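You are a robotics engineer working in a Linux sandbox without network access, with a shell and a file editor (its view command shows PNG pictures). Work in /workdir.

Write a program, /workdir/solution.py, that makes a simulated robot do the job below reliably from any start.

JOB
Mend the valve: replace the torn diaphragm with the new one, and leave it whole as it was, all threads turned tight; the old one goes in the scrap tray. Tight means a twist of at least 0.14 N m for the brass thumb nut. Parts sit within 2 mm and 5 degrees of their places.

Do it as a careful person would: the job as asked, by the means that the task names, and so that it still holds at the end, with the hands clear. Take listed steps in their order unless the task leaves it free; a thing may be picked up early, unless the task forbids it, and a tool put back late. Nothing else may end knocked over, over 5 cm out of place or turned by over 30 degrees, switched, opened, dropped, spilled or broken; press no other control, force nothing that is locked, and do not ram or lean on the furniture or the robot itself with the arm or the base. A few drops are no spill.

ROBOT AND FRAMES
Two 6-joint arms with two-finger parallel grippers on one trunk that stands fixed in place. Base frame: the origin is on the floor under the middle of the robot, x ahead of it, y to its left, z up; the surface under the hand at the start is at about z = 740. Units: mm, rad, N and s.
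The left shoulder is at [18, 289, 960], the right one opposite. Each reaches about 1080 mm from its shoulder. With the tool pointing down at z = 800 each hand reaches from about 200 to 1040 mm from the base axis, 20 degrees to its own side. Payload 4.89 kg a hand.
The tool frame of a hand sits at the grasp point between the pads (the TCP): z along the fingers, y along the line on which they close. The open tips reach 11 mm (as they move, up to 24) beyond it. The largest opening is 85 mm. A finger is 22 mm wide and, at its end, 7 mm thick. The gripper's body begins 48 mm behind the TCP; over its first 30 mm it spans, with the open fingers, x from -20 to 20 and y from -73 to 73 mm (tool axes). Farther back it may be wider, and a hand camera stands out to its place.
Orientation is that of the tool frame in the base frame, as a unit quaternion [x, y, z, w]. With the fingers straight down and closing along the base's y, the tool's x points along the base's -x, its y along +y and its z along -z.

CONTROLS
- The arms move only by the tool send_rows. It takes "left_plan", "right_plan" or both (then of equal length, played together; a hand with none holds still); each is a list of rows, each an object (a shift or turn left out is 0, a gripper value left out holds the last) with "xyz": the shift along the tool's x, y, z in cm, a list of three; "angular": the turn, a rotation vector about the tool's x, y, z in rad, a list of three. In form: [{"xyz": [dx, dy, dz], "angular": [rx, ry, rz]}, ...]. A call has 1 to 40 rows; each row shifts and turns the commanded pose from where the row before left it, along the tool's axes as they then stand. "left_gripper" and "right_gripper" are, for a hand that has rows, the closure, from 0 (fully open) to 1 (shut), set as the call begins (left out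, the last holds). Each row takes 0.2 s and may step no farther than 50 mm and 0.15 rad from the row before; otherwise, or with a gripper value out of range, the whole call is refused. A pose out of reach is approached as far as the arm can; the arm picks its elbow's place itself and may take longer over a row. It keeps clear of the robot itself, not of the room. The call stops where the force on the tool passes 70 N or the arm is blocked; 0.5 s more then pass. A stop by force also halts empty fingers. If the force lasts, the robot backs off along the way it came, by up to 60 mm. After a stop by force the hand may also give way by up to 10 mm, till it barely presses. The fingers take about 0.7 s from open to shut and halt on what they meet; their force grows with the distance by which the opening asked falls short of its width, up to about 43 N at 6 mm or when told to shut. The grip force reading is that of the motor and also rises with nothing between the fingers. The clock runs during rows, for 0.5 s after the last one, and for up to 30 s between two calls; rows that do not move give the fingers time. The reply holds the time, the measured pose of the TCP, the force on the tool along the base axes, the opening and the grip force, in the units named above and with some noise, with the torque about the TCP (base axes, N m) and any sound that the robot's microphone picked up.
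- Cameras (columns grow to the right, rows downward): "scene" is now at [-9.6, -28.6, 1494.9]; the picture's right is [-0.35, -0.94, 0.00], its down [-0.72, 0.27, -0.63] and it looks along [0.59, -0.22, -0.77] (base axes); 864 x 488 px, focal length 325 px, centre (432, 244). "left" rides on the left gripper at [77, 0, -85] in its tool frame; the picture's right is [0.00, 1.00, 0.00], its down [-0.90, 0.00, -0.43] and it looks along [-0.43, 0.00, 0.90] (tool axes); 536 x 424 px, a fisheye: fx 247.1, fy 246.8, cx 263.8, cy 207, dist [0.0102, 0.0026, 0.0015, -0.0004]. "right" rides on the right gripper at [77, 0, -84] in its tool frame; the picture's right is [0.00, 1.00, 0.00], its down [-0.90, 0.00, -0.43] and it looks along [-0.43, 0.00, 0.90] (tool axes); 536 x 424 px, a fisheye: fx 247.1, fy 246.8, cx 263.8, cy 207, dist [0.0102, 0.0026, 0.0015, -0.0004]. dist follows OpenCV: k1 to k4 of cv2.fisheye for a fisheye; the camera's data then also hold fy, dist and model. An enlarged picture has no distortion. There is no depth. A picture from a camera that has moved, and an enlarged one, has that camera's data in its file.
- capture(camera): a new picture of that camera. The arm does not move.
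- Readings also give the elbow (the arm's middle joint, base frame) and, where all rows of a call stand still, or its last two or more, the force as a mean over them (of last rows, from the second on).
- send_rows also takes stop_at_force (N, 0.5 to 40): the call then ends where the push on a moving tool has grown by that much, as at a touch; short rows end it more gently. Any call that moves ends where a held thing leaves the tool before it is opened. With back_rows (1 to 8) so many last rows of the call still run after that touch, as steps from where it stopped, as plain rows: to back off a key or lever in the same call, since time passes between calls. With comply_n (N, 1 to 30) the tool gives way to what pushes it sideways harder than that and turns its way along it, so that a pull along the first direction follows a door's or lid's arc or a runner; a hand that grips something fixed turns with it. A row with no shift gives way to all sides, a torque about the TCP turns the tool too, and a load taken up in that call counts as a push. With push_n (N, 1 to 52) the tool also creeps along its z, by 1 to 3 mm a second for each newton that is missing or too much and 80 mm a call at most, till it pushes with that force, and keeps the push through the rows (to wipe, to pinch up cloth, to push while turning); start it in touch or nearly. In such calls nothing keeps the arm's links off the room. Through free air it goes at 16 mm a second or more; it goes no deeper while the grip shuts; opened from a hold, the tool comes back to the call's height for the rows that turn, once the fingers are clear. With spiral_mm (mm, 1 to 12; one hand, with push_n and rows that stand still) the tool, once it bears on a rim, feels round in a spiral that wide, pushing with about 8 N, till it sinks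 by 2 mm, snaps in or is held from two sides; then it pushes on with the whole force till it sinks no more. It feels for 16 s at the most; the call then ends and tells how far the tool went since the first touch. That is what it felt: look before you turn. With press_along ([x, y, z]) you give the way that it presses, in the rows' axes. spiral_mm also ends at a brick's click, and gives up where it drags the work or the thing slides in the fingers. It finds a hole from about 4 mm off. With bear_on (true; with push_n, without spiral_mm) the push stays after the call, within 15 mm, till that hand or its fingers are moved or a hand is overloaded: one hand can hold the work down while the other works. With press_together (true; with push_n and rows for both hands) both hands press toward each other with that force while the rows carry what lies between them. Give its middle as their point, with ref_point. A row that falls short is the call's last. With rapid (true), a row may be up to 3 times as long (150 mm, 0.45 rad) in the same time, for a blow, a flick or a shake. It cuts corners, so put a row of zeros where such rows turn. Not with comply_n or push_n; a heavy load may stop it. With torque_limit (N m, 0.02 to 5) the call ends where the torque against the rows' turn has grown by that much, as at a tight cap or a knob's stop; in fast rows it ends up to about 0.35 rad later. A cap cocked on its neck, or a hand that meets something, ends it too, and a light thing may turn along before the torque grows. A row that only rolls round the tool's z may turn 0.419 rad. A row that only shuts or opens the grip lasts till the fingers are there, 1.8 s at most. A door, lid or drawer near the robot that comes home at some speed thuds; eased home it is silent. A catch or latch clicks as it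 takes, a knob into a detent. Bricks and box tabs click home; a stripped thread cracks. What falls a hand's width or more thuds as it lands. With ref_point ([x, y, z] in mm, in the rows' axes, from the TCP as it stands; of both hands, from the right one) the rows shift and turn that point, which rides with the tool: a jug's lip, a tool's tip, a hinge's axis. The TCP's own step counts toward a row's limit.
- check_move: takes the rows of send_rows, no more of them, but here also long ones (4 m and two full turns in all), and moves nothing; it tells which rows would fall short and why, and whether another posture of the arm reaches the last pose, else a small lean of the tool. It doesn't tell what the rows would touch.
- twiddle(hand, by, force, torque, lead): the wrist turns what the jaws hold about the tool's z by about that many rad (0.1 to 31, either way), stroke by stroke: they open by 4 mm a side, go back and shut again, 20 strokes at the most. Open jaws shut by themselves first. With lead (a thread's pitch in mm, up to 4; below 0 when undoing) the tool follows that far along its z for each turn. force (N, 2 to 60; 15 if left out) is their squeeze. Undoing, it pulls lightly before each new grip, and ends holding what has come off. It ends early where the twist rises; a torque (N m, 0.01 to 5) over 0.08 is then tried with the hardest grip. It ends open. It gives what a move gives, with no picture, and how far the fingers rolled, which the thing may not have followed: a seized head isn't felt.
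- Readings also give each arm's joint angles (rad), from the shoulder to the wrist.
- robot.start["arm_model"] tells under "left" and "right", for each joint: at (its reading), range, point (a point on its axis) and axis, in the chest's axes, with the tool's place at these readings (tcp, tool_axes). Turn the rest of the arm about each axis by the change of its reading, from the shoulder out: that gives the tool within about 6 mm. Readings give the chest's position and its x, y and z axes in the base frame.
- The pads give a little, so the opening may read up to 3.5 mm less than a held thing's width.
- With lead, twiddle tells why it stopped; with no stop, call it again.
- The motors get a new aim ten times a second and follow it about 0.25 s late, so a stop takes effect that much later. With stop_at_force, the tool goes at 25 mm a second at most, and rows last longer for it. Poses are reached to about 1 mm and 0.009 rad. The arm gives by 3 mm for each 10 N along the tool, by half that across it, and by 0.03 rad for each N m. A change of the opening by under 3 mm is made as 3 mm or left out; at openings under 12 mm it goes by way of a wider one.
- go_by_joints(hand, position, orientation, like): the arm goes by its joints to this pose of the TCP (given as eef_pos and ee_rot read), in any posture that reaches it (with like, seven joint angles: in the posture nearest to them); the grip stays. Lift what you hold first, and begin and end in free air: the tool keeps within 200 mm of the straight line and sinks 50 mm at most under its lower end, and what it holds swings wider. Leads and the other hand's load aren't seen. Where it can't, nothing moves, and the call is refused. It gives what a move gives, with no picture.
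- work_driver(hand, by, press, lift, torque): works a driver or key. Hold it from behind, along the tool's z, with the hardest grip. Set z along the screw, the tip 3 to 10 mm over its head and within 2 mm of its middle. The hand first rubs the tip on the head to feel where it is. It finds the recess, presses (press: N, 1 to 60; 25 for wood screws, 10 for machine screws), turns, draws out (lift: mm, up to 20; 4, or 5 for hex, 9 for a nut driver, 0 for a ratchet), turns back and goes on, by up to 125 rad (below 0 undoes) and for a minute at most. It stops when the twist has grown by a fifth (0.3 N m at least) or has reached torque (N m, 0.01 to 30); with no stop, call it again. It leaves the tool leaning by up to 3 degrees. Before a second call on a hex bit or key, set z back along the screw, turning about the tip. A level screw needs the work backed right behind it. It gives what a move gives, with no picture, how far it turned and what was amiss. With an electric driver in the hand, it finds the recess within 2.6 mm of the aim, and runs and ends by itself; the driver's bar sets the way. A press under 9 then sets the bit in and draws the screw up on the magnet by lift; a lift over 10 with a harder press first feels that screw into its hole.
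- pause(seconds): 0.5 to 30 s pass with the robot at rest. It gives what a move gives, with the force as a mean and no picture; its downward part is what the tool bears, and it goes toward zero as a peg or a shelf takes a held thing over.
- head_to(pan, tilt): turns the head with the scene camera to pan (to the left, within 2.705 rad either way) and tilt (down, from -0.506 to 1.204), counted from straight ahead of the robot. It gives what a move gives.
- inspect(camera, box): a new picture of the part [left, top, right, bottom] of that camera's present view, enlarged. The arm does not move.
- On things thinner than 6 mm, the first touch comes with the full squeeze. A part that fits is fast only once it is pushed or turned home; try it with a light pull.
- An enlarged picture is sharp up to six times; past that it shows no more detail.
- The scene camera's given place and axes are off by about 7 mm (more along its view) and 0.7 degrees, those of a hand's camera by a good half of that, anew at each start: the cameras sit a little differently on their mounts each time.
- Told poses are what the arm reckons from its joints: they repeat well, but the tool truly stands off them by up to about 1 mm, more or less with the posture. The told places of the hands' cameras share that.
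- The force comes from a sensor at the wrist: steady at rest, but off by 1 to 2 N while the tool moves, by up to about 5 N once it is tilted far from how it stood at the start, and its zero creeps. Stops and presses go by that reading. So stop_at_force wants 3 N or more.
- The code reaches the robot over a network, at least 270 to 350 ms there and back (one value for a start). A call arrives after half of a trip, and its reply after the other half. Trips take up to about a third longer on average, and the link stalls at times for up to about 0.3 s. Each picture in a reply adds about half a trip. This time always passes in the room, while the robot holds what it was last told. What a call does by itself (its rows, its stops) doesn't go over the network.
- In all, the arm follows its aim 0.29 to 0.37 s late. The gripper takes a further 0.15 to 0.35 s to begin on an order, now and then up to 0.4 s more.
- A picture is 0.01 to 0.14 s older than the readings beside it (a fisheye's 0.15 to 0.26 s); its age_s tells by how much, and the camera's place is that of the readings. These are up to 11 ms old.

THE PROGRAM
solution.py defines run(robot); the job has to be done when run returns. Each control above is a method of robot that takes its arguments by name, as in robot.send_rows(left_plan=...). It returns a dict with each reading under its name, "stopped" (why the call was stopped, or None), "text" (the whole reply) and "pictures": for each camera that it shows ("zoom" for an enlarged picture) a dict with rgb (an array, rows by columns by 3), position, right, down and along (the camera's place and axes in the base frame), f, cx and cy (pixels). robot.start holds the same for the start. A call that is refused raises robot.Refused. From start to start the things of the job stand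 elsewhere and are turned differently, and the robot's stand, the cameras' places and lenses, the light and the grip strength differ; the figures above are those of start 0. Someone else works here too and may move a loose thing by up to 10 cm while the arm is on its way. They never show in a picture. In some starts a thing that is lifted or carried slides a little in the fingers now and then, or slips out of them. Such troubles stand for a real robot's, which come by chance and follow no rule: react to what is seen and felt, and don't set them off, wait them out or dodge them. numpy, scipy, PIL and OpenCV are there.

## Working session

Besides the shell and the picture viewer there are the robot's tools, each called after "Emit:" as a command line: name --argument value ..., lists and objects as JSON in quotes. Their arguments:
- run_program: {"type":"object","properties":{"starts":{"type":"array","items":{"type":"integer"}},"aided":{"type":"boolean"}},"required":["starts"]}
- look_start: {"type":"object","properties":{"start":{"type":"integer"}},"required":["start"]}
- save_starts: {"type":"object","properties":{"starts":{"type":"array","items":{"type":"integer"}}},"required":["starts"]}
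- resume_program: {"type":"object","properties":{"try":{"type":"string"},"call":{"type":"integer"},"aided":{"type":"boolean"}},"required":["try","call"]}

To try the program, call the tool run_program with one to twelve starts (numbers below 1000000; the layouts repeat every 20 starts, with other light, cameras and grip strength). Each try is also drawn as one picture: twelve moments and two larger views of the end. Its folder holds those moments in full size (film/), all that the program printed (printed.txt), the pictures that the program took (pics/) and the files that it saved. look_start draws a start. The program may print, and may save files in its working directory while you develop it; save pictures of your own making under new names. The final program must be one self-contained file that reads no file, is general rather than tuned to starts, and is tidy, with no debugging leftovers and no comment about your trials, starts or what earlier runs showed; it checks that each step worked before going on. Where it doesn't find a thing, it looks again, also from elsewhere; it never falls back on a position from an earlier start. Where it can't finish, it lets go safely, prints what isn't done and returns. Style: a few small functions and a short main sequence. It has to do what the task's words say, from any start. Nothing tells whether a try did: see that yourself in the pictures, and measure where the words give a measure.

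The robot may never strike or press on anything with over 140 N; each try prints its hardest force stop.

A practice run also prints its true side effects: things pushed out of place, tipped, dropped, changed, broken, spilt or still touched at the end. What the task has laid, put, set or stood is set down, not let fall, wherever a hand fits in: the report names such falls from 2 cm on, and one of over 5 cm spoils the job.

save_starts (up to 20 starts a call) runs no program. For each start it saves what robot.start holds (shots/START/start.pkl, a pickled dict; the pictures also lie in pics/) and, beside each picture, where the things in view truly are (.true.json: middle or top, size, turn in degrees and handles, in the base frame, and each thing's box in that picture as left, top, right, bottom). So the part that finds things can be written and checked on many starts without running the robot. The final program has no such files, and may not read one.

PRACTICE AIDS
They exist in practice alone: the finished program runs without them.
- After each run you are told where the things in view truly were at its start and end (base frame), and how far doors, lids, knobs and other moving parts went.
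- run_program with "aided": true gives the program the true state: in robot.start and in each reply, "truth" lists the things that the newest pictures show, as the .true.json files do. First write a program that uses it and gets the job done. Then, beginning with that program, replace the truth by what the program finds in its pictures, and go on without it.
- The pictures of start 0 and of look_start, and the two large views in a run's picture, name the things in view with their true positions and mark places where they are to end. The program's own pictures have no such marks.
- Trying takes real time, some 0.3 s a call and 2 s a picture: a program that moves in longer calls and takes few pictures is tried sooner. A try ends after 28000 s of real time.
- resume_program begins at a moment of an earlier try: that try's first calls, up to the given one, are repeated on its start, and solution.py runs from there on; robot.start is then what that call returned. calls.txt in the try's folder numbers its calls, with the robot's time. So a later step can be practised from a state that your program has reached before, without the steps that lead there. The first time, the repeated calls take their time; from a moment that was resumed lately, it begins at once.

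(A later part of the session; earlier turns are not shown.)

```bash
cd /workdir && cat src/d_vision.py src/e_arm.py
```

```text
# ---------------------------------------------------------------- pictures

def colour_masks(image):
    """For each colour's name, where the image shows it; brightness counts from the green bench's."""
    r, g, b = image.transpose(2, 0, 1)
    most, least = image.max(axis=2), image.min(axis=2)
    green = (g > 1.06 * r) & (g > 0.99 * b) & (g > 45)
    level = np.median(g[green]) if green.mean() > 0.02 else 150
    masks = {
        "green": green,
        "blue": (b > 1.45 * r) & (b > 1.1 * g),
        "slate": (b > 1.1 * r) & (b > 1.02 * g),
        "brass": (r > 1.45 * b) & (g > 0.5 * r) & (g < 1.08 * r) & (r > 30),
        "red": (r > 1.7 * g) & (r > 40),
        "white": (r > 0.9 * g) & (b > 0.62 * r) & (g > 0.6 * level),
        "grey": (most - least < 0.2 * most) & (most > 0.5 * level),
        "burnt": least > 235,
        "dark": (most < 0.75 * level) & (most - least < 0.3 * most + 10),
    }
    return {name: mask.astype(np.float32) for name, mask in masks.items()}


def camera_pose(picture):
    axes = Rotation.from_matrix(np.c_[picture["right"], picture["down"], picture["along"]])
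    return pose_at(picture["position"], axes.as_rotvec())


class View:
    """A picture with its camera's geometry; mount corrects the told pose of the camera."""

    def __init__(self, picture, mount, hand):
        self.picture, self.hand = picture, hand
        self.pose = camera_pose(picture) @ mount
        self.image = cv2.GaussianBlur(picture["rgb"].astype(np.float32), (0, 0), 0.8)
        self.size = np.array(self.image.shape[1::-1])
        self.masks = colour_masks(self.image)

    def project(self, points, camera=None):
        pic = self.picture
        seen = local(self.pose if camera is None else camera, points)
        if "dist" in pic:
            aside = np.hypot(seen[..., 0], seen[..., 1]) + 1e-9
            angle = np.arctan2(aside, seen[..., 2])
            scale = angle * np.polyval([*pic["dist"][::-1], 1], np.minimum(angle, 1.6) ** 2) / aside
        else:
            scale = 1 / np.maximum(seen[..., 2], 1.0)
        return seen[..., :2] * scale[..., None] * [pic["f"], pic.get("fy", pic["f"])] + [pic["cx"], pic["cy"]]

    def shows(self, places, bodies=()):
        pixels = self.project(places)
        shown = np.all((pixels > 4) & (pixels < self.size - 5), axis=-1)
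        eye = self.pose[:3, 3]
        rays = places[shown] - eye
        before_hand = eye + rays * np.minimum(1, 170 / np.linalg.norm(rays, axis=1, keepdims=True))
        shown[shown] = in_sight(eye, places[shown], bodies) & in_sight(eye, before_hand, [self.hand])
        return shown

    def density(self, place):
        """Pixels to the mm at that place."""
        return np.linalg.norm(self.project(place + self.pose[:3, 0]) - self.project(place))

    def edge_field(self, blur):
        """At each pixel the edge's doubled direction as a complex number, of length 1 if it is clear."""
        image = cv2.GaussianBlur(np.sqrt(self.image + 20), (0, 0), blur)
        down, right = np.gradient(image, axis=(0, 1))
        slope = (right + 1j * down) * blur
        return (slope ** 2).sum(axis=2) / ((np.abs(slope) ** 2).sum(axis=2) + 0.1)


def sample(image, pixels):
    flat = pixels.reshape(-1, 2).astype(np.float32)
    padded = np.resize(flat, (-(-len(flat) // 1024), 1024, 2))
    values = cv2.remap(image, padded, None, cv2.INTER_LINEAR, borderMode=cv2.BORDER_CONSTANT)
    return values.reshape(-1, *image.shape[2:])[:len(flat)].reshape(*pixels.shape[:-1], *image.shape[2:])


def seen_edges(view, shape, pose, others, stride=1):
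    """The shape's edge points that the view shows, their pixels and the normals there."""
    points, ways = (found[::stride] for found in shape.edges(local(pose, view.pose[:3, 3])))
    shown = view.shows(carried(pose, points), [(shape, pose), *others])
    points, ways = points[shown], ways[shown]
    pixels = view.project(carried(pose, points))
    along = view.project(carried(pose, points + 0.1 * ways)) - pixels
    along /= np.linalg.norm(along, axis=1, keepdims=True) + 1e-9
    return points, pixels, along[:, ::-1] * [1, -1]


def colour_match(view, shape, pose, others, offsets=np.zeros((1, 3))):
    """For each offset of the shape, the share of its visible skin that has its colour."""
    points, colours = shape.skin()
    places = carried(pose, points)
    shown = view.shows(places, [(shape, pose), *others])
    total = np.zeros(len(offsets))
    for colour in set(colours[shown]):
        pixels = view.project(places[shown & (colours == colour)] + offsets[:, None])
        total += sample(np.maximum(view.masks[colour], 0.6 * view.masks["burnt"]), pixels).sum(axis=1)
    return total / max(shown.sum(), 1)


def search(views, shape, poses, offsets, step, others, colour_weight=0.7):
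    """Try each pose at each offset; gives each pose at its best offset, the best matches first."""
    place = carried(poses[0], shape.middle)
    fields = [view.edge_field(max(0.8, 0.5 * step * view.density(place))) for view in views]
    fields = [np.dstack([field.real, field.imag]).astype(np.float32) for field in fields]
    found = []
    for pose in poses:
        score = np.zeros(len(offsets))
        for view, field in zip(views, fields):
            points, _, normals = seen_edges(view, shape, pose, others, stride=2)
            if len(points):
                doubled = np.c_[normals[:, 0] ** 2 - normals[:, 1] ** 2, 2 * normals.prod(axis=1)]
                seen = sample(field, view.project(carried(pose, points) + offsets[:, None]))
                score += np.einsum("ijk,jk->i", seen, doubled) / (len(points) + 5)
            score += colour_weight * colour_match(view, shape, pose, others, offsets)
        found.append((score.max(), shifted(pose, offsets[score.argmax()])))
    return [pose for _, pose in sorted(found, key=lambda pair: -pair[0])]


def find_edges(view, pixels, normals, reach):
    """For each pixel the offset along its normal of the best edge within reach, and its strength."""
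    ticks = np.arange(-np.ceil(reach) - 2, np.ceil(reach) + 3)
    along = normals[:, ::-1] * [1, -1]
    line = pixels[:, None] + ticks[:, None] * normals[:, None]
    profile = np.mean([sample(view.image, line + k * along[:, None]) for k in (-3, -1.5, 0, 1.5, 3)], axis=0)
    slope = np.linalg.norm(np.diff(np.sqrt(profile + 20) * 20, axis=1), axis=2)
    middle = ticks[1:-2] + 0.5
    before, here, after = slope[:, :-2], slope[:, 1:-1], slope[:, 2:]
    worth = np.sqrt(here) * ((here >= before) & (here > after)) * np.exp(-(middle / reach) ** 2)
    best = (np.arange(len(pixels)), worth.argmax(axis=1))
    fine = 0.5 * (before - after)[best] / np.minimum((before - 2 * here + after)[best], -1e-6)
    return middle[best[1]] + np.clip(fine, -0.5, 0.5), here[best] * (worth[best] > 0)


def match_edges(view, shape, pose, others, reach):
    """Pair the shape's edge points with edges of the picture that lie within reach (mm)."""
    points, pixels, normals = seen_edges(view, shape, pose, others)
    if len(points) < 8:
        return points[:0], normals[:0], np.zeros(0), np.zeros(0)
    span = max(2.0, reach * view.density(carried(pose, shape.middle)))
    offset, strength = find_edges(view, pixels, normals, span)
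    weight = np.clip(strength / 6 - 0.15, 0, 1) / (0.25 * span)
    return points, normals, np.einsum("ij,ij->i", pixels, normals) + offset, weight


def align(views, shape, pose, others, slack, reach, axes=np.eye(3), mount_slack=(0,) * 6, seen_at=None):
    """Fit a shape's edges to the pictures, searching within reach (mm) and then ever nearer.

    slack tells how far the pose may be off along and about the axes (0: not at all), and
    mount_slack the same of the camera's mount. seen_at gives a pose for each view where the
    views disagree at first. Returns the pose and the change of the mount.
    """
    spread = np.r_[slack, mount_slack].astype(float)
    cameras = [view.pose for view in views]

    def unpack(values):
        step = np.zeros(12)
        step[spread > 0] = values * spread[spread > 0]
        return nudged(pose, step[:6], axes, shape.middle), pose_at(step[6:9], step[9:])

    def misfit(values, matches, robust):
        now, change = unpack(values)
        rows = [values]
        for view, camera, (points, normals, goal, weight) in zip(views, cameras, matches):
            pixels = view.project(carried(now, points), camera @ change)
            error = weight * (np.einsum("ij,ij->i", pixels, normals) - goal)
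            if robust:
                error = np.sign(error) * np.sqrt(np.log1p(error ** 2))
            rows.append(error * np.sqrt(60 / (len(error) + 30)))
        return np.concatenate(rows)

    values, now, change = np.zeros(np.count_nonzero(spread)), pose, np.eye(4)
    for reach in np.geomspace(reach, min(reach, 0.45), 5):
        guesses = seen_at or [now] * len(views)
        matches = [match_edges(view, shape, guess, others, reach) for view, guess in zip(views, guesses)]
        values = least_squares(misfit, values, args=(matches, not seen_at), max_nfev=12).x
        now, change, seen_at = *unpack(values), None
        for view, camera in zip(views, cameras):
            view.pose = camera @ change
    return now, change


def edge_matches(view, shape, pose, others):
    """How well the picture bears out each of the shape's edge points that it shows, from 0 to 1."""
    _, pixels, normals = seen_edges(view, shape, pose, others)
    if len(pixels) < 15:
        return np.zeros(0)
    near = max(1.3, 0.5 * view.density(carried(pose, shape.middle)))
    offset, strength = find_edges(view, pixels, normals, 1.5 * near)
    return (np.abs(offset) < near) * np.clip(strength / 2.5 - 0.6, 0, 1)


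def agreement(views, shape, pose, others):
    """How well the pictures bear out the shape's edges and its colours there, each from 0 to 1."""
    matches = [edge_matches(view, shape, pose, others) for view in views]
    colours = [colour_match(view, shape, pose, others)[0] for view, found in zip(views, matches) if len(found)]
    return (np.concatenate(matches).mean(), np.mean(colours)) if colours else (0.0, 0.0)


def evidence(views, shape, pose, others):
    """The shape's edge points that the pictures bear out less those they do not, for its size."""
    return np.mean([np.sum(edge_matches(view, shape, pose, others) - 0.5) for view in views]) / len(shape.hull)


def votes(view, colour, size, places, known):
    """For each place: +1 if the view shows an unexplained patch of that colour and radius, -1 if the bench."""
    mask = view.masks[colour].copy()
    for shape, pose in [*known, view.hand]:
        for prism, rim in shape.rims:
            if prism.colour == colour or (prism.colour and prism.half_y > 100) or shape is view.hand[0]:
                hull = cv2.convexHull(view.project(carried(pose, rim)).astype(np.int32))
                cv2.fillConvexPoly(mask, hull, 0)
                cv2.polylines(mask, [hull], True, 0, 11 if prism.half_y > 100 else 3)
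    size *= view.picture["f"] / (view.pose[2, 3] - BENCH)
    patches = cv2.GaussianBlur(mask - view.masks["green"], (0, 0), 0.1 * size + 0.7)
    return sample(patches - cv2.GaussianBlur(mask, (0, 0), 2 * size), view.project(places))


# ---------------------------------------------------------------- the arms

DOWN = np.diag([-1.0, 1.0, -1.0, 1.0])
LEANS = np.radians([-45, 60])  # how far a hand near the bench may pitch, camera down and camera up
WRIST_RANGE = 2.98
SPAN = 802.0
FULL_OPENING = 85.0


def tool_at(place, yaw, pitch=0.0, roll=0.0):
    """A pose of the tool; without pitch and roll its fingers point straight down."""
    return turned(place, yaw, pitch, roll) @ DOWN


def tip_reach(opening):
    """How far the finger tips reach beyond the TCP."""
    return np.sqrt(57.15 ** 2 - (opening / 2 - 6.2) ** 2) - 33.1


@lru_cache(None)
def hand_model(opening):
    """The fingers as the camera sees them, points that fill the whole hand, and the room each needs."""
    tip, half = tip_reach(opening), opening / 2
    pads, links = [], [Prism(20, 65 + opening / 10, 2, -95, -58, "dark")]
    for side in (-1, 1):
        pads += [Prism(11, 3.5, 1, tip - 37.5, tip, "dark", 0, side * (half + 3.5)),
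                 Prism(7, 3, 1, tip - 37.5, tip - 7, "dark", 0, side * (half + 10))]
        links += [Prism(14, 15, 2, tip - 62, tip - 35, "dark", 0, side * (half + 15)),
                  Prism(15, 26 - half / 8, 2, -58, -40, "dark", 0, side * (37 + 0.4 * half))]
    body = [disc(78, -205, -95, "dark"), Prism(10, 14, 2, -126, -85, "dark", -45),
            Prism(33, 17, 2, -125, -86, "dark", 67)]
    points, room = [], []
    for prisms, step, margin in ((pads, 4, 1.0), (links, 7, 2.0), (body, 13, 7.0)):
        points.append(np.vstack([filling(prism, step) for prism in prisms]))
        room.append(np.full(len(points[-1]), margin))
    return Shape(*pads, *links), np.vstack(points), np.concatenate(room)


class Arm:
    """One arm with its hand and camera. load is the part that it holds, and hold that part's pose in the tool."""

    def __init__(self, robot, name):
        self.robot, self.name, self.side = robot, name, 1 if name == "left" else -1
        self.base = np.add(robot.start["chest position"], robot.start["arm_model"][name]["point"][0])
        self.home = tool_at((400, 500 * self.side, 1150), 0)
        self.mount = np.eye(4)
        self.load, self.hold, self.width = None, None, None
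        self.balked = False  # whether the load has once failed to come to rest
        self.note(robot.start)
        self.tool_from_camera = np.linalg.inv(camera_pose(robot.start["pictures"][name])) @ self.pose

    def note(self, reply):
        """Take in a reply's readings, and tell of a part that has left the fingers."""
        self.pose = pose_at(reply[f"{self.name}_eef_pos"], Rotation.from_quat(reply[f"{self.name}_ee_rot"]).as_rotvec())
        self.force = np.array(reply.get(f"{self.name}_mean force", reply[f"{self.name}_contact_force"]))
        self.opening, self.stopped = reply[f"{self.name}_opening"], reply["stopped"]
        if self.load and self.opening < self.width - 4.5:
            part, self.load = self.load, None
            part.last_pose, part.fallen = self.pose @ self.hold, True
            raise Trouble(f"the {part.name} slipped out of the fingers")

    def grasp(self, hold):
        """Note the load's pose in the tool; the jaws have centred it."""
        self.hold = shifted(hold, (0, -carried(hold, self.load.shape.middle)[1], 0))

    def heading(self, tool):
        """The way that the arm points when the tool is there; the wrist's range is centred on it."""
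        x, y, _ = carried(tool, (0, 0, -242)) - self.base
        return np.arctan2(y, x) + self.side * np.arcsin(min(1, 133 / np.hypot(x, y)))

    def coordinates(self, tool):
        """Place, yaw, pitch and roll of a tool pose, the yaw as the wrist gets there."""
        yaw, pitch, roll = Rotation.from_matrix((tool @ DOWN)[:3, :3]).as_euler("ZYX")
        heading = self.heading(tool)
        return np.r_[tool[:3, 3], heading + wrapped(yaw - heading), pitch, roll]

    def wrist_angle(self, tool):
        return self.coordinates(tool)[3] - self.heading(tool)

    def joints(self, tool):
        """Places along the wrist and the forearm."""
        heading = self.heading(tool)
        across = np.array([-np.sin(heading), np.cos(heading), 0])
        link = np.cross(across, tool[:3, 2])
        wrist = carried(tool, (0, 0, -242))
        knee = wrist + 100 * link / np.linalg.norm(link)
        end = knee + 133 * self.side * across
        return np.array([end, wrist, knee, end + 0.15 * (self.base - end), end + 0.3 * (self.base - end)])

    def span(self, tool):
        return np.linalg.norm(self.joints(tool)[0] - self.base)

    def reaches(self, tool):
        return 220 < self.span(tool) < SPAN and abs(self.wrist_angle(tool)) < WRIST_RANGE - 0.35 * tilt_of(tool @ DOWN)

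    def homeward(self, place):
        return (self.base - place) * (1, 1, 0) / gap(self.base, place)

    def raised(self, tool, height):
        """The pose lifted to that height at least, and drawn in as far as the arm's length demands."""
        tool = at_least(tool, height)
        while self.span(tool) > SPAN - 12:
            tool = shifted(tool, 4 * self.homeward(tool[:3, 3]))
        return tool

    def between(self, start, goal, step, turn):
        """The poses on the way from start to goal, at most that step and turn apart."""
        a, b = self.coordinates(start), self.coordinates(goal)
        count = max(1, np.linalg.norm((b - a)[:3]) / step, np.linalg.norm((b - a)[3:]) / turn)
        return [tool_at(now[:3], *now[3:]) for now in np.linspace(a, b, int(np.ceil(count)) + 1)[1:]]

    def send(self, rows, opening=None, **options):
        if opening is not None:
            options[f"{self.name}_gripper"] = float(np.clip(1 - opening / FULL_OPENING, 0, 1))
        self.note(self.robot.send_rows(**{f"{self.name}_plan": rows}, **options))

    def move(self, *goals, step=40.0, **options):
        """Go through the goals in straight lines. False if the hand met something or fell short."""
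        poses = [self.pose]
        for goal in goals:
            poses += self.between(poses[-1], goal, step, 0.12)
        steps = [np.linalg.inv(a) @ b for a, b in zip(poses, poses[1:])]
        rows = [{"xyz": (s[:3, 3] / 10).tolist(), "angular": Rotation.from_matrix(s[:3, :3]).as_rotvec().tolist()}
                for s in steps]
        for first in range(0, len(rows), 40):
            self.send(rows[first:first + 40], **options)
            if self.stopped or not is_near(self.pose, poses[min(first + 40, len(rows))], 8, 0.1):
                return False
        return True

    def go_home(self):
        return is_near(self.pose, self.home, 20, 0.2) or self.move(self.raised(self.pose, 1000), self.home)

    def jaws(self, opening):
        self.send([{}], opening)

    def let_go(self, opening):
        if self.load:
            self.load.pose, self.load = self.pose @ self.hold, None
        self.jaws(opening)

    def twist(self, angle, lead=THREAD_PITCH, **options):
        """Turn the hand about its own axis, clockwise from above, following the thread."""
        count = int(np.ceil(abs(angle) / 0.41))
        advance = lead * angle / (2 * np.pi)
        self.send([{"xyz": [0, 0, advance / 10 / count], "angular": [0, 0, angle / count]}] * count, **options)

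    def view(self, picture):
        self.pose = camera_pose(picture) @ self.tool_from_camera
        return View(picture, self.mount, (hand_model(round(self.opening))[0], self.pose))

    def look(self):
        return self.view(self.robot.capture(camera=self.name)["pictures"][self.name])

    def look_at(self, place, radius):
        """An enlarged picture of the ball round that place."""
        whole = self.look()
        half = int(np.clip(radius * whole.density(place), 45, 200))
        column, row = np.clip(whole.project(place), half, whole.size - half).astype(int).tolist()
        box = [column - half, row - half, column + half, row + half]
        return self.view(self.robot.inspect(camera=self.name, box=box)["pictures"]["zoom"])
```

```bash
cd /workdir && cat src/f_cell.py src/h_job.py
```

```text
# ---------------------------------------------------------------- getting about

class Cell:
    """The two arms and what is known of the bench."""

    def __init__(self, robot):
        self.arms = [Arm(robot, "left"), Arm(robot, "right")]
        self.kit = Kit()


def is_free(kit, arm, tool, opening, *but, margin=0.0):
    """Whether the arm reaches that pose and touches neither the bench nor a known thing there."""
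    if not arm.reaches(tool):
        return False
    _, points, needed = hand_model(round(opening))
    places = np.vstack([carried(tool, points), arm.joints(tool)])
    needed = np.r_[needed, np.full(5, 60.0)] + margin
    return np.all(places[:, 2] - BENCH > needed) and np.all(kit.room(places, *but) > needed)


def load_is_free(kit, arm, tool, margin):
    if not arm.load:
        return True
    return kit.air(carried(tool @ arm.hold, np.vstack([arm.load.shape.hull, arm.load.shape.skin()[0]]))).min() > margin


def travel(cell, arm, goal, opening=None):
    """Go to the goal by the lowest way that is clear, with the other arm out of the way."""
    if not all(other.go_home() for other in cell.arms if other is not arm):
        raise Trouble("the other arm does not get out of the way")
    openings = {round(arm.opening), round(opening or arm.opening)}
    for height in np.arange(min(arm.pose[2, 3], goal[2, 3]), 1150, 12):
        rise, fall = at_least(arm.pose, height), at_least(goal, height)
        way = [rise, fall] + arm.between(rise, fall, 12, 0.15)
        if all(load_is_free(cell.kit, arm, tool, 7) and is_free(cell.kit, arm, tool, width, margin=10)
               for tool in way for width in openings):
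            break
    else:
        rise, fall = arm.raised(arm.pose, 1000), arm.raised(goal, 1000)
    step = 20 if arm.load else 40
    risen = rise[2, 3] < arm.pose[2, 3] + 1 or arm.move(rise, step=step)
    if not (risen and arm.move(fall, step=step, opening=opening) and arm.move(goal, step=step)):
        raise Trouble(f"the {arm.name} arm does not get through")


def viewpoint(cell, arm, place, wrist, pitch=0.0, height=55.0):
    """The lowest free pose of the hand over the place or a little short of it; None if there is none."""
    yaw = arm.heading(tool_at(place, 0)) + wrist
    for short, more in product(range(0, 130, 20), range(0, 200, 15)):
        tool = tool_at(place + short * arm.homeward(place), yaw, pitch) @ pose_at((0, 0, -height - more))
        if is_free(cell.kit, arm, tool, FULL_OPENING, margin=12):
            return tool
    return None


# ---------------------------------------------------------------- finding things

ANYHOW = (3, 3, 3, 0.15, 0.15, 0.15)


def is_borne_out(edges, colours=1.0):
    return edges > 0.8 or (edges > 0.6 and colours > 0.4)


def is_apart(kit, thing, pose):
    """Whether the thing at that pose leaves the other things their places."""
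    core = carried(pose, thing.shape.core())
    return np.sum(kit.room(core, thing) < -0.5) <= 0.15 * len(core)


def calibrate(cell, arm, thing):
    """Find how the camera really sits on the hand, from pictures of one standing thing from all sides."""
    shape, others, views, seen_at = thing.shape, [], [], []
    top = carried(thing.pose, (0, 0, shape.hull[:, 2].max()))
    for wrist, pitch, aside in ((0, 0, -25), (0, 0.35, 25), (1.9, 0, 0), (-1.9, 0, 0), (-1.0, -0.25, 0)):
        tool = viewpoint(cell, arm, top + (0, aside, 0), wrist, pitch)
        if tool is None:
            continue
        travel(cell, arm, tool, FULL_OPENING)
        views.append(arm.look_at(top - 15 * UP, min(shape.radius, 45) + 18))
        poses = [spun(thing.pose, angle) for angle in np.radians([-8, -4, 0, 4, 8])]
        best = search(views[-1:], shape, poses, lattice((20, 20, 0), 2), 2, others)[0]
        seen_at.append(align(views[-1:], shape, best, others, (3, 3, 3, 0, 0, 0.05), 2)[0])
    if len(views) >= 3:
        start = turned((*np.mean(seen_at, axis=0)[:2, 3], thing.pose[2, 3]), yaw_of(seen_at[0]))
        pose, change = align(views, shape, start, others, (8, 8, 1, 0, 0, 0.05), 1.2,
                             mount_slack=(5, 5, 5, 0.01, 0.01, 0.01), seen_at=seen_at)
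        pose = max(pose, spun(pose, np.pi), key=lambda twin: sum(agreement(views, shape, twin, others)))
        if is_borne_out(*agreement(views, shape, pose, others)):
            thing.pose, arm.mount = pose, arm.mount @ change
            return
    raise Trouble(f"the {arm.name} camera could not be set up on the {thing.name}")


def lookouts(cell, centre):
    """Wide pictures of the bench from one side after another, first near the centre and then farther off."""
    ring = [(-50, 0, 0), (0, 130, -1.2), (0, -130, 1.6), (70, 0, -2.6),
            (-120, 260, -0.6), (-120, -260, 1.0), (-180, 0, 0)]
    arm = cell.arms[0]
    for x, y, wrist in ring:
        place = np.array([centre[0] + x, centre[1] + y, BENCH])
        tool = viewpoint(cell, arm, place, wrist, height=330 if cell.kit.leaflet.pose is None else 220)
        if tool is not None:
            travel(cell, arm, tool, FULL_OPENING)
            yield arm.look()


def likely_places(kit, thing, views, centre, heights, tried):
    """The places that the views favour for the thing, the best first, but for those already tried."""
    plane = lattice((330, 480, 0), 5) + (*centre[:2], BENCH)
    places = np.vstack([plane + height * UP for height in heights])
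    size = min(thing.shape.radius, 150)
    score = sum(votes(view, thing.colour, size, places, kit.bodies(thing)) for view in views)
    places, score = places[score > 0.25], score[score > 0.25]
    room = kit.room(places, thing)
    score -= 9 * (room < 2) + 0.02 * np.maximum(np.minimum(room, places[:, 2] - BENCH) - heights[0], 0)
    score -= 0.001 * np.linalg.norm((places - centre)[:, :2], axis=1)
    for _ in range(3):
        for place in tried:
            score[np.linalg.norm(places - place, axis=1) < max(size, 20)] = 0
        if score.max(initial=0) <= 0.25:
            return
        best = places[score.argmax()]
        near = np.linalg.norm(places - best, axis=1) < thing.shape.radius
        tried.append(np.average(places[near], axis=0, weights=np.maximum(score[near] - 0.5 * score.max(), 0)))
        yield tried[-1]


def recognise_standing(kit, thing, views, places, least):
    """The pose of a large thing that stands on the bench near one of the places, if so much of its edges shows."""
    shape, others = thing.shape, kit.bodies(thing)
    step = 4 if shape.radius < 120 else 10
    fits = []
    for place in places:
        poses = [turned((*place[:2], BENCH), yaw) @ thing.stance for yaw in circle(36)]
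        for pose in search(views, shape, poses, lattice((14 * step, 14 * step, 0), step), step, others)[:4]:
            pose = align(views, shape, pose, others, (8, 8, 0, 0, 0, 0.1), 2 * step)[0]
            edges, colours = agreement(views, shape, pose, others)
            if colours > 0.4 and is_apart(kit, thing, pose):
                fits.append((evidence(views, shape, pose, others), edges, pose))
    _, edges, pose = max(fits, key=lambda fit: fit[0], default=(0, 0, None))
    return pose if edges > least else None


def find_standing(cell, things, centre, least=0.7):
    """Find large things that stand on the bench, looking from ever more sides and asking less of each."""
    views = []
    for view in lookouts(cell, centre):
        views.append(view)
        for thing in things:
            if thing.pose is None and len(views) > 1:
                places = likely_places(cell.kit, thing, views, centre, [thing.stance[2, 3] + 10], [])
                thing.pose = recognise_standing(cell.kit, thing, views, places, least * 0.91 ** (len(views) - 2))
        if all(thing.pose is not None for thing in things):
            return


def close_looks(cell, arm, place, radius, wrists):
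    """Enlarged pictures of the place, one for each angle of the wrist at which the hand has room."""
    views = []
    for wrist in wrists:
        tool = viewpoint(cell, arm, place + 0.5 * radius * UP, wrist, height=60)
        if tool is not None:
            travel(cell, arm, tool, FULL_OPENING)
            views.append(arm.look_at(place, radius + 14))
    return views


def orientations(part):
    """Turns that between them come near to every way in which the part may lie."""
    for tilt in np.radians([0, 22, 45, 68, 90, 112, 135, 158, 180]):
        for yaw in circle(max(1, round(18 * np.sin(tilt)))):
            for spin in [0] if part.round else circle(24)[:6]:
                yield spun(turned((0, 0, 0), yaw, tilt), spin)


def candidate_places(kit, part, views, place, step):
    """The places near the given one that best suit the part's colour, and where something may bear it."""
    places = place + lattice((30, 30, 24), step)
    score = -0.004 * np.linalg.norm(places - place, axis=1)
    for view in views:
        blur = 0.4 * part.shape.radius * view.density(place)
        patches = cv2.GaussianBlur(view.masks[part.colour] - view.masks["green"], (0, 0), blur)
        score += sample(patches, view.project(places))
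    unseen = 20 if part is kit.sleeve and kit.piston.pose is None else 0
    borne = (places[:, 2] > BENCH + 1) & (kit.air(places, part) < part.shape.radius + step + unseen)
    return places[borne][np.argsort(-score[borne])[:400]]


def merit(kit, part, views, pose):
    """Ranks poses of a part: by how much of the pictures they explain, and by whether it could lie so."""
    shape, others = part.shape, kit.bodies(part)
    air = kit.air(carried(pose, shape.hull), part).min()
    edges, colours = agreement(views, shape, pose, others)
    unlikely = 0.05 * np.clip(air - 1.5, 0, 8) + 0.2 * max(-air - 1.5, 0) + 2 * (not is_apart(kit, part, pose))
    return edges + 0.5 * colours + 3 * evidence(views, shape, pose, others) - unlikely


def flipped(part, pose):
    return nudged(pose, np.r_[0, 0, 0, 1, -1, 0] * np.pi / np.sqrt(2), pose[:3, :3], part.shape.middle)


def recognise_part(kit, part, views, place):
    """The pose of a part that lies in any way near the place, if the views bear it out."""
    shape, others = part.shape, kit.bodies(part)
    step = shape.radius / 7

    def best_fit(poses, reach):
        fits = [align(views, shape, pose, others, ANYHOW, reach)[0] for pose in poses]
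        return max(fits, key=lambda pose: merit(kit, part, views, pose))

    places = candidate_places(kit, part, views, place, step)
    if not len(places):
        return None
    poses = [shifted(pose, places[0] - carried(pose, shape.middle)) for pose in orientations(part)]
    by_edges = search(views, shape, poses, places - places[0], step, [], colour_weight=0.1)
    by_colours = search(views, shape, poses, places - places[0], step, others)
    pose = best_fit([*by_edges[:12], *by_colours[:8], kit.seat(part)], 1.5 * step)
    spins = [0] if part.round else circle(4)
    pose = best_fit([spun(twin, spin) for twin in (pose, flipped(part, pose)) for spin in spins], 1.0)
    if part in kit.reversible and tilt_of(pose) > np.pi / 2:
        pose = flipped(part, pose)
    if not part.round:
        pose = max((spun(pose, spin) for spin in part.spins), key=lambda twin: twin[:3, 0] @ part.last_pose[:3, 0])
    return pose if is_apart(kit, part, pose) and is_borne_out(*agreement(views, shape, pose, others)) else None


def beneath(kit, part, place):
    """Where the part comes to rest if it falls straight down from the place."""
    column = place - np.arange(0, 500, 2)[:, None] * UP
    return column[np.argmax(kit.air(column, part) < part.shape.middle[2] + 3)]


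def leads(cell, part):
    """Places where the part may lie: under where it was last, where wide pictures suggest, and its seat."""
    kit, views, tried = cell.kit, [], []
    if part.last_pose is not None:
        yield beneath(kit, part, carried(part.last_pose, part.shape.middle))
    heights = np.arange(0.6 * part.shape.middle[2] + 3, 160, 8)
    for view in lookouts(cell, kit.valve.place):
        views.append(view)
        if len(views) > 1:
            yield from likely_places(kit, part, views, kit.valve.place, heights, tried)
        if len(views) == 2:
            yield carried(kit.seat(part), part.shape.middle)


def examine(cell, part, place):
    """Look from three sides whether the part lies near the place, and note its pose."""
    arm = next((arm for arm in cell.arms if gap(arm.base, place) < 930), cell.arms[0])
    views = close_looks(cell, arm, place, part.shape.radius + 16, (2.1, 0, -2.1))
    part.pose = recognise_part(cell.kit, part, views, place) if len(views) > 1 else None
    return part.pose is not None


def find_part(cell, part):
    """Search the bench and the valve for a part; one at the rim of the pictures is looked at anew."""
    for place in leads(cell, part):
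        if examine(cell, part, place) and (gap(part.place, place) < 18 or examine(cell, part, part.place)):
            if part is cell.kit.cylinder and tilt_of(part.pose) > 1.9:
                cell.kit.spill()
            return
    raise Stuck(f"the {part.name} is nowhere to be seen")


def confirm(kit, part, views):
    """Whether the views show the part about where it is thought to be; its pose is then made exact."""
    shape, others = part.shape, kit.bodies(part)
    yaws = [0] if part.round else [0, -0.1, 0.1]
    poses = [nudged(part.pose, np.r_[0, 0, 0, 0, 0, yaw], np.eye(3), shape.middle) for yaw in yaws]
    best = search(views, shape, poses, lattice((5, 5, 0), 1), 1, others)[0]
    slack = (2, 2, 0, 0, 0, 0.05) if len(views) == 1 else (2, 2, 2, 0.05, 0.05, 0.05)
    pose = align(views, shape, best, others, slack, 1.0)[0]
    if is_borne_out(*agreement(views, shape, pose, others)):
        part.pose = pose
    else:
        part.lose()
    return part.pose is not None


def is_there(kit, arm, thing):
    return confirm(kit, thing, [arm.look_at(thing.place, thing.shape.radius + 12)])


def check_hold(arm):
    """Measure how the part lies between the fingers now. False if it cannot be made out."""
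    shape, swings = arm.load.shape, np.radians(np.arange(-40, 41, 5))
    for span, step, pitches in ((1, 1, [0]), (10, 1, swings), (26, 2, swings)):
        views = [arm.look_at(carried(arm.pose @ arm.hold, shape.middle), shape.radius + 7 + span)]
        axes, thought = arm.pose[:3, :3], arm.pose @ arm.hold
        poses = [nudged(thought, np.r_[0, 0, 0, 0, pitch, 0], axes, shape.middle) for pitch in pitches]
        best = search(views, shape, poses, lattice((span, 0, span), step) @ axes.T, step, [])[0]
        pose = align(views, shape, best, [], (1.5, 0.3, 0.7, 0, 0.03, 0.005), step, axes)[0]
        if is_borne_out(agreement(views, shape, pose, [])[0]):
            arm.grasp(np.linalg.inv(arm.pose) @ pose)
            return True
    return False


# ---------------------------------------------------------------- the job

def find_valve(cell):
    """Find the valve and set up both cameras on it."""
    kit = cell.kit
    whole = kit.whole_valve()
    find_standing(cell, [whole], BENCH_MIDDLE, least=0.48)
    if whole.pose is None:
        raise Trouble("the valve is nowhere to be seen")
    for arm in reversed(cell.arms):
        calibrate(cell, arm, whole)
    kit.valve.pose = whole.pose
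    for part in kit.stack:
        part.pose = kit.seat(part)


def look_round(cell):
    """Find what stands round the valve."""
    kit = cell.kit
    find_standing(cell, [kit.leaflet, kit.tray, kit.rest], kit.valve.place)
    if kit.tray.pose is None:
        raise Trouble("the scrap tray is nowhere to be seen")
    find_part(cell, kit.new)


def take_off(cell, part):
    bring(cell, part, park, is_off_valve, cell.arms)


def throw_away(cell, part):
    arms = sorted(cell.arms, key=lambda arm: gap(arm.base, cell.kit.tray.place))
    bring(cell, part, scrap, is_scrapped, arms)


def put_in(cell, part):
    bring(cell, part, fit, is_seated, cell.arms)


def look_into(cell, cylinder):
    """See that the sleeve still stands on the piston in the cylinder; if not, find it and set it aside."""
    kit = cell.kit
    bring(cell, cylinder, park, is_upright, cell.arms)
    if kit.riders:
        if confirm(kit, kit.sleeve, close_looks(cell, cell.arms[0], carried(cylinder.pose, 30 * UP), 22, (0.9, -0.9))):
            return
        kit.spill()
    bring(cell, kit.sleeve, park, stands_alone, cell.arms)


def withdraw(cell):
    """Set down what a hand still holds, and take both hands away from the bench."""
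    for arm in cell.arms:
        with suppress(Trouble, Stuck):
            if arm.load:
                back_off(cell)
                park(cell, arm)
        with suppress(Trouble):
            if arm.load:
                arm.move(shifted(arm.pose, (BENCH - arm.pose[2, 3]) * UP), step=4, stop_at_force=4)
                arm.let_go(arm.width + PLAY)
        arm.go_home()


def plan(kit):
    """The leaflet's steps backwards, and then forwards with the new diaphragm."""
    return ([(take_off, part) for part in (*kit.nuts, kit.cover, kit.cylinder)]
            + [(look_into, kit.cylinder)]
            + [(take_off, part) for part in (kit.piston, kit.guide, kit.pad)]
            + [(throw_away, kit.old)]
            + [(put_in, part) for part in (kit.new, kit.pad, kit.guide, kit.cylinder)]
            + [(look_into, kit.cylinder)]
            + [(put_in, part) for part in (kit.piston, kit.sleeve, kit.cover)]
            + [(step, nut) for step in (screw_on, tighten) for nut in kit.nuts])


def persist(cell, step, *things):
    """Do a step, and begin it anew if it goes wrong."""
    for _ in range(3):
        try:
            return step(cell, *things)
        except Trouble as trouble:
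            print(f"Trying again: {trouble}.")
            back_off(cell)
    raise Stuck("the same step went wrong three times")


def run(robot):
    cell = Cell(robot)
    steps = plan(cell.kit)
    try:
        persist(cell, find_valve)
        persist(cell, look_round)
        while steps:
            persist(cell, *steps[0])
            steps.pop(0)
        print("The valve is mended.")
    except (Trouble, Stuck, robot.Refused) as trouble:
        print(f"Stopped: {trouble}.")
        for step, part in steps:
            print(f"Not done: {step.__name__.replace('_', ' ')} the {part.name}.")
    withdraw(cell)
```

```bash
cd /workdir && cat src/g_handle.py
```

```text
# ---------------------------------------------------------------- handling parts

PLAY = 12    # how much wider than a part the jaws open
SQUEEZE = 7  # how much narrower than a part they are told to shut
PULL = 3.5   # how far the hand draws back to try whether a nut is free
STROKE = 5.4
TORQUES = (0.3, 0.3, 0.25, 0.21)  # for a nut, in N m; the lesser ones in case the fingers slip on it


def backed(tool, distance):
    return tool @ pose_at((0, 0, -distance))


def lean_of(hold):
    """The pitch of the hand at which a part that is held so stands upright."""
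    return np.arctan2(hold[0, 2], -hold[2, 2])


def levelled(part):
    """The part's pose without the noise in its tilt, and a round part's with its y axis level."""
    pose, tilt = part.pose, tilt_of(part.pose)
    if tilt < 0.05:
        pose = turned((0, 0, 0), 0 if part.round else yaw_of(pose))
    elif part.round:
        pose = turned((0, 0, 0), np.arctan2(pose[1, 2], pose[0, 2]), tilt)
    return shifted(pose, part.place - carried(pose, part.shape.middle))


def grasps(arm, part):
    """Tool poses that grip the part, those first that let it be stood up with the least leaning."""
    found = []
    for (rank, grip), pitch in product(enumerate(part.grips), np.linspace(*LEANS, 22)):
        for way in grip.ways:
            x, y, z = part.pose[:3, :3] @ (np.cos(way), np.sin(way), 0)
            if abs(z) > 0.45:
                continue
            jaws = turned(carried(part.pose, grip.point), np.arctan2(-x, y), 0, np.arcsin(z))
            tool = jaws @ tool_at((0, 0, 0), 0, pitch)
            lean = lean_of(tool.T @ part.pose)
            cost = (4 * abs(lean - np.clip(lean, *LEANS)) + abs(lean) + 0.7 * abs(pitch) + 3 * abs(z)
                    + 0.05 * abs(arm.wrist_angle(tool)) + 0.5 * rank)
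            for depth, aside in product(np.arange(grip.depth, 1.9, -1.5), (0, -5, 5)):
                loss = 0.3 * (grip.depth / depth - 1) + 0.04 * abs(aside)
                found.append((cost + loss, tool @ pose_at((aside, 0, depth - tip_reach(grip.width))), grip.width))
    return [(tool, width) for _, tool, width in sorted(found, key=lambda entry: entry[0])]


def best_grasp(cell, part, arms):
    """The first of the arms that can grip the part, with its tool pose and the part's width there; else None."""
    part.pose = levelled(part)
    for arm in arms:
        for tool, width in grasps(arm, part):
            if any(is_near(tool, other, 8, 0.5) for other in part.blocked):
                continue
            if (all(is_free(cell.kit, arm, backed(tool, back), width + PLAY) for back in (0, 12, 25, 40, 55))
                    and is_free(cell.kit, arm, tool, width, part)):
                return arm, tool, width
    return None


def close_on(arm, part, width, squeeze=SQUEEZE):
    arm.jaws(width - squeeze)
    if not width - 4 < arm.opening < width + 3:
        arm.jaws(width + PLAY)
        part.lose()
        raise Trouble(f"the fingers missed the {part.name}")


def take(arm, part, tool, width):
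    """Count the part as held by the tool at that pose."""
    arm.load, arm.width, arm.balked = part, width, False
    arm.grasp(np.linalg.inv(tool) @ part.pose)
    part.pose, part.fallen = None, False


def lift(kit, arm):
    """Draw the part off what it lies on, along its own axis where that points up, and clear of the studs."""
    part, pose = arm.load, arm.pose @ arm.hold
    goals = [shifted(arm.pose, 25 * (pose[:3, 2] if 0.15 < tilt_of(pose) < 1 else UP))]
    lowest = carried(pose, part.shape.hull)[:, 2].min()
    if gap(pose[:3, 3], kit.valve.place) < 45 and lowest > BENCH + 50:
        goals.append(at_least(goals[0], arm.pose[2, 3] + kit.valve.pose[2, 3] + STUD_TOP + 8 - lowest))
    arm.move(*goals, step=5, stop_at_force=25)
    if arm.stopped:
        arm.let_go(arm.width + PLAY)
        part.lose()
        raise Trouble(f"the {part.name} does not come free")


def pick_up(cell, part, arms):
    """See that the part is still there, grip it and lift it; a nut on its stud is undone first."""
    grasp = best_grasp(cell, part, arms)
    if grasp is None:
        raise Stuck(f"no hand can get at the {part.name}")
    (arm, tool, width), kit, thought = grasp, cell.kit, part.pose
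    travel(cell, arm, backed(tool, 55), width + PLAY)
    if not is_there(kit, arm, part):
        raise Trouble(f"the {part.name} is not where it was")
    if part in kit.nuts and is_on_stud(kit, part):
        unscrew(kit, arm, part)
    else:
        tool = part.pose @ np.linalg.inv(thought) @ tool
        if not arm.move(tool, step=5, stop_at_force=8):
            part.blocked = [*part.blocked[-2:], tool]
            part.lose()
            raise Trouble(f"the fingers met something at the {part.name}")
        close_on(arm, part, width)
        take(arm, part, arm.pose, width)
    lift(kit, arm)


def lower(arm, tool, beyond, force):
    """Go gently down to the pose and a little beyond; how far above it the hand came to bear."""
    if arm.pose[2, 3] - tool[2, 3] < 8 or arm.move(shifted(tool, 6 * UP), step=3, stop_at_force=force + 1):
        arm.move(shifted(tool, -beyond * UP), step=1, stop_at_force=force)
    return arm.pose[2, 3] - tool[2, 3]


def resting_poses(kit, arm, spot):
    """Free tool poses that put the part down at the spot, as nearly upright as may be."""
    lean, yaw = np.clip(lean_of(arm.hold), *LEANS), arm.coordinates(arm.pose)[3]
    hull, middle = carried(arm.hold, arm.load.shape.hull), carried(arm.hold, arm.load.shape.middle)
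    for pitch, turn in product(np.linspace(lean, 0, 1 + int(abs(lean) / 0.06)), sorted(wrapped(circle(12)), key=abs)):
        tool = tool_at((0, 0, 0), yaw + turn, pitch)
        lowest = carried(tool, np.vstack([hull, hand_model(round(arm.opening))[1]]))[:, 2].min()
        tool = shifted(tool, spot - np.r_[carried(tool, middle)[:2], lowest])
        stages = [shifted(tool, 3 * UP), shifted(tool, 45 * UP), backed(tool, 55)]
        if all(is_free(kit, arm, stage, arm.width + PLAY) for stage in stages):
            yield tool


def looks_bare(arm, spot):
    """Whether the camera sees only the bench round the spot below the held part."""
    view, radius = arm.look(), arm.load.shape.radius + 6
    places = spot + lattice((radius, radius, 0), 3)
    shown = view.shows(places, [(arm.load.shape, arm.pose @ arm.hold)])
    green = sample(cv2.dilate(view.masks["green"], np.ones((5, 5))), view.project(places))
    return np.mean(shown & (green < 0.5)) < 0.12


def hover_over(cell, arm, spot):
    """Carry the held part to just above the spot. False if the arm cannot put it down there."""
    tool = next(resting_poses(cell.kit, arm, spot), None)
    if tool is not None:
        travel(cell, arm, shifted(tool, 45 * UP))
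    return tool is not None


def set_down(kit, arm, spot):
    """Lower the held part on to the spot, let go, and see how it stands.

    If it comes to bear too soon, the spot is given up; if it does so again, it is let go where it bears.
    """
    part = arm.load
    check_hold(arm)
    tool = next(resting_poses(kit, arm, spot), None)
    height = np.inf if tool is None else lower(arm, tool, 10, 4)
    if not -8 < height < (45 if arm.balked else 8):
        arm.balked = True
        kit.shunned.append(spot)
        raise Trouble(f"the {part.name} does not come to rest where it should")
    arm.move(shifted(arm.pose, (arm.force[2] > 3) * UP))
    arm.let_go(arm.width + PLAY)
    arm.move(backed(arm.pose, 55))
    if tilt_of(part.pose) > 0.25 or height > 8:
        part.lose()
    else:
        part.pose = turned((*part.place[:2], spot[2]), yaw_of(part.pose))
        is_there(kit, arm, part)


def free_spots(cell, part):
    """Places on the bench that both arms reach, with room for the part and the fingers, nearest first."""
    kit, centre = cell.kit, cell.kit.valve.pose[:3, 3]
    spots = lattice((260, 260, 0), 20) + centre
    spots = spots[(kit.room(spots + 5 * UP) > part.shape.radius + 32) & (np.linalg.norm(spots - centre, axis=1) > 120)]
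    for spot in sorted(spots, key=lambda spot: gap(spot, centre) + 2 * max(0, spot[0] - centre[0] + 50)):
        if all(gap(spot, other) > 45 for other in kit.shunned) and all(gap(spot, arm.base) < 860 for arm in cell.arms):
            yield spot


def park(cell, arm):
    """Set the held part down on the bench; where no spot looks bare, touch alone decides."""
    spots = (spot for spot in free_spots(cell, arm.load) if hover_over(cell, arm, spot))
    for count, spot in enumerate(spots):
        if count > 3 or looks_bare(arm, spot):
            set_down(cell.kit, arm, spot)
            return True
        cell.kit.shunned.append(spot)
    raise Stuck(f"there is no room for the {arm.load.name}")


def is_off_valve(kit, part):
    return part.place[2] < BENCH + 45


def is_upright(kit, part):
    return tilt_of(part.pose) < 0.15


def stands_alone(kit, part):
    return is_upright(kit, part) and part.pose[2, 3] < BENCH + 12


def scrap(cell, arm):
    """Lay the held part in the tray. False if this arm cannot."""
    kit, tray = cell.kit, cell.kit.tray
    for _ in range(3):
        if tray.pose is None:
            find_standing(cell, [tray], kit.valve.place)
        if tray.pose is None:
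            break
        if not hover_over(cell, arm, carried(tray.pose, TRAY_FLOOR * UP)):
            return False
        tray.pose = recognise_standing(kit, tray, [arm.look_at(tray.place, tray.shape.radius)], [tray.place], 0.45)
        if tray.pose is not None:
            set_down(kit, arm, carried(tray.pose, TRAY_FLOOR * UP))
            return True
    raise Stuck("the scrap tray is nowhere to be seen")


def is_scrapped(kit, part):
    return kit.tray.pose is not None and np.all(np.abs(local(kit.tray.pose, part.place)) < (38, 58, 28))


def seat_for(kit, arm):
    """The pose of the held part in its seat, turned so that the hand has room there; None if there is none."""
    part = arm.load
    if abs(lean_of(arm.hold)) > (1.5 if part is kit.piston else 0.2):
        return None
    wrist = STROKE / 2 if part in kit.nuts else arm.wrist_angle(arm.pose)
    offset = (kit.new.pose - kit.seat(kit.new))[:3, 3] * (1, 1, 0) if part is kit.pad else part.rest * UP
    seats = [spun(shifted(kit.seat(part), offset), spin) for spin in part.spins]
    if part.round:
        seats.sort(key=lambda seat: abs(arm.wrist_angle(seat @ np.linalg.inv(arm.hold)) - wrist))
    for seat in seats:
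        tool = seat @ np.linalg.inv(arm.hold)
        if all(is_free(kit, arm, shifted(tool, rise * UP), arm.width + PLAY, margin=-0.5) for rise in (1, 15, 40, 80)):
            return seat
    return None


def insert(arm, seat):
    """Lower the held part into its seat; where it catches on the way, feel round for the opening."""
    part, tool = arm.load, seat @ np.linalg.inv(arm.hold)
    arm.move(shifted(tool, (part.entry + 3) * UP), step=4, stop_at_force=12)
    if part.entry < 5 or arm.move(shifted(tool, (part.entry - 5) * UP), step=1, stop_at_force=8):
        lower(arm, tool, 5, 6 if part.round else 12)
    for enough in (0.7, 1.8, 1.8, 1.8):
        if arm.pose[2, 3] - tool[2, 3] > enough:
            arm.send([{}] * 2, push_n=8, spiral_mm=3, press_along=(-arm.pose[2, :3]).tolist())
    if arm.pose[2, 3] - tool[2, 3] > 2.5:
        raise Trouble(f"the {part.name} does not go into its seat")


def fit(cell, arm):
    """Put the held part in its place in the valve. False if it has to be gripped anew for that."""
    kit, part = cell.kit, arm.load
    seat = seat_for(kit, arm) if arm is cell.arms[0] else None
    if seat is None:
        return False
    hover = shifted(seat, (kit.valve.pose[2, 3] + STUD_TOP + 8 - seat[2, 3]) * UP)
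    travel(cell, arm, hover @ np.linalg.inv(arm.hold))
    if not check_hold(arm) or seat_for(kit, arm) is None:
        return False
    insert(arm, seat)
    if part in kit.nuts:
        arm.twist(arm.wrist_angle(arm.pose) + STROKE / 2)
    arm.let_go(arm.width + PLAY)
    arm.move(backed(arm.pose, 55))
    inspect_seat(cell, part, seat)
    return True


def inspect_seat(cell, part, seat):
    """Look from two sides how the part lies that should be at that pose."""
    part.pose = seat
    confirm(cell.kit, part, close_looks(cell, cell.arms[0], part.place, part.shape.radius, (0.9, -0.9)))


def is_seated(kit, part, above=0.0):
    """Whether the part is in its place and turn, and lies flat there, or no more than so far above."""
    seat = kit.seat(part)
    turn = min(abs(wrapped(yaw_of(part.pose) - yaw_of(seat) - spin)) for spin in part.spins)
    rise = part.pose[2, 3] - seat[2, 3]
    return (gap(part.pose[:3, 3], seat[:3, 3]) < 2.2 and (part.round or turn < 0.07)
            and rise > -2.5 and rise + 20 * tilt_of(part.pose) < 2 + above)


def is_on_stud(kit, nut):
    return is_seated(kit, nut, above=nut.rest + 0.5)


def back_off(cell):
    for arm in cell.arms:
        if arm.pose[2, 3] < 1000:
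            arm.move(arm.raised(arm.pose, arm.pose[2, 3] + 80), step=10)


def bring(cell, part, deliver, has_arrived, arms):
    """Get the part from wherever it is to where deliver puts it, whatever goes wrong on the way.

    One that has fallen into its last place is taken up and laid there properly.
    """
    if part in cell.kit.riders:
        return
    troubled = False
    for _ in range(30):
        holder = next((arm for arm in cell.arms if arm.load), None)
        try:
            if troubled:
                back_off(cell)
            if holder:
                if troubled or not deliver(cell, holder):
                    park(cell, holder)
                if troubled:
                    part.lose()
            elif part.pose is None:
                find_part(cell, part)
            elif not has_arrived(cell.kit, part):
                pick_up(cell, part, arms)
            elif part.fallen and deliver is not park and best_grasp(cell, part, arms):
                pick_up(cell, part, arms)
            else:
                return
            troubled = False
        except Trouble as trouble:
            print(f"Trying again: {trouble}.")
            troubled = True
    raise Stuck(f"the {part.name} does not get to its place")


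# ---------------------------------------------------------------- the thumb nuts

def over_nut(kit, arm, nut, wrist):
    """With open fingers, turn the wrist to that angle and come down round the nut's head."""
    grip = nut.grips[0]
    place = np.r_[kit.seat(nut)[:2, 3], nut.pose[2, 3] + grip.point[2] - grip.depth + tip_reach(grip.width)]
    tool = tool_at(place, arm.heading(tool_at(place, 0)) + wrist)
    if abs(arm.wrist_angle(arm.pose) - wrist) > 0.1:
        arm.twist(arm.wrist_angle(arm.pose) - wrist, lead=0)
    if not arm.move(tool, step=5, stop_at_force=8):
        raise Trouble(f"the fingers met something at the {nut.name}")


def turn_nut(kit, arm, nut, way, squeeze, **options):
    """One stroke of the wrist, on (1) or off (-1); the fingers stay shut."""
    over_nut(kit, arm, nut, way * STROKE / 2)
    unloaded = arm.force
    close_on(arm, nut, nut.grips[0].width, squeeze)
    arm.twist(way * STROKE, **options)
    height = nut.pose[2, 3] - kit.seat(nut)[2, 3] - way * THREAD_PITCH * STROKE / (2 * np.pi)
    nut.pose = shifted(kit.seat(nut), np.clip(height, 0, nut.rest) * UP)
    return unloaded


def comes_free(arm, unloaded):
    """Pull lightly on what the fingers hold; whether it follows."""
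    height = arm.pose[2, 3]
    arm.send([{"xyz": [0, 0, -PULL / 20]}] * 2 + [{}] * 3)
    return unloaded[2] - arm.force[2] < 4.5 and arm.pose[2, 3] - height > PULL / 4


def unscrew(kit, arm, nut):
    """Undo the nut till a light pull shows it free, and keep hold of it."""
    width = nut.grips[0].width
    for _ in range(12):
        unloaded = turn_nut(kit, arm, nut, -1, SQUEEZE)
        before = arm.pose
        if comes_free(arm, unloaded):
            return take(arm, nut, before, width)
        arm.send([{"xyz": [0, 0, PULL / 10]}])
        arm.jaws(width + PLAY)
    raise Stuck(f"the {nut.name} does not come off")


def go_to_nut(cell, arm, nut):
    travel(cell, arm, tool_at(nut.pose[:3, 3] + 50 * UP, arm.coordinates(arm.pose)[3]), nut.grips[0].width + PLAY)


def run_down(cell, arm, nut):
    """Screw the nut on till it bears on the cover; whether it got there."""
    kit, width = cell.kit, nut.grips[0].width
    go_to_nut(cell, arm, nut)
    for _ in range(11):
        turn_nut(kit, arm, nut, 1, 3, torque_limit=0.15)
        bears = "torque" in (arm.stopped or "")
        arm.jaws(width + PLAY)
        if bears:
            break
    arm.move(backed(arm.pose, 40))
    inspect_seat(cell, nut, nut.pose)
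    return nut.pose is not None and is_seated(kit, nut)


def screw_on(cell, nut):
    """Put the nut on its stud and run it down; if it does not go, take it off and begin anew."""
    for _ in range(3):
        bring(cell, nut, fit, is_on_stud, cell.arms)
        try:
            if run_down(cell, cell.arms[0], nut):
                return
        except Trouble as trouble:
            print(f"Trying again: {trouble}.")
            back_off(cell)
        bring(cell, nut, park, is_off_valve, cell.arms)
    raise Stuck(f"the {nut.name} does not run down its thread")


def tighten(cell, nut):
    """Turn the nut till the wrist feels the torque."""
    arm = cell.arms[0]
    go_to_nut(cell, arm, nut)
    for torque in TORQUES:
        over_nut(cell.kit, arm, nut, 1.5)
        arm.note(arm.robot.twiddle(hand=arm.name, by=3.0, force=20, torque=torque, lead=THREAD_PITCH))
        tight = "torque asked for" in (arm.stopped or "")
        arm.jaws(nut.grips[0].width + PLAY)
        if tight:
            arm.move(backed(arm.pose, 40))
            return
    raise Trouble(f"the {nut.name} does not get tight")
```

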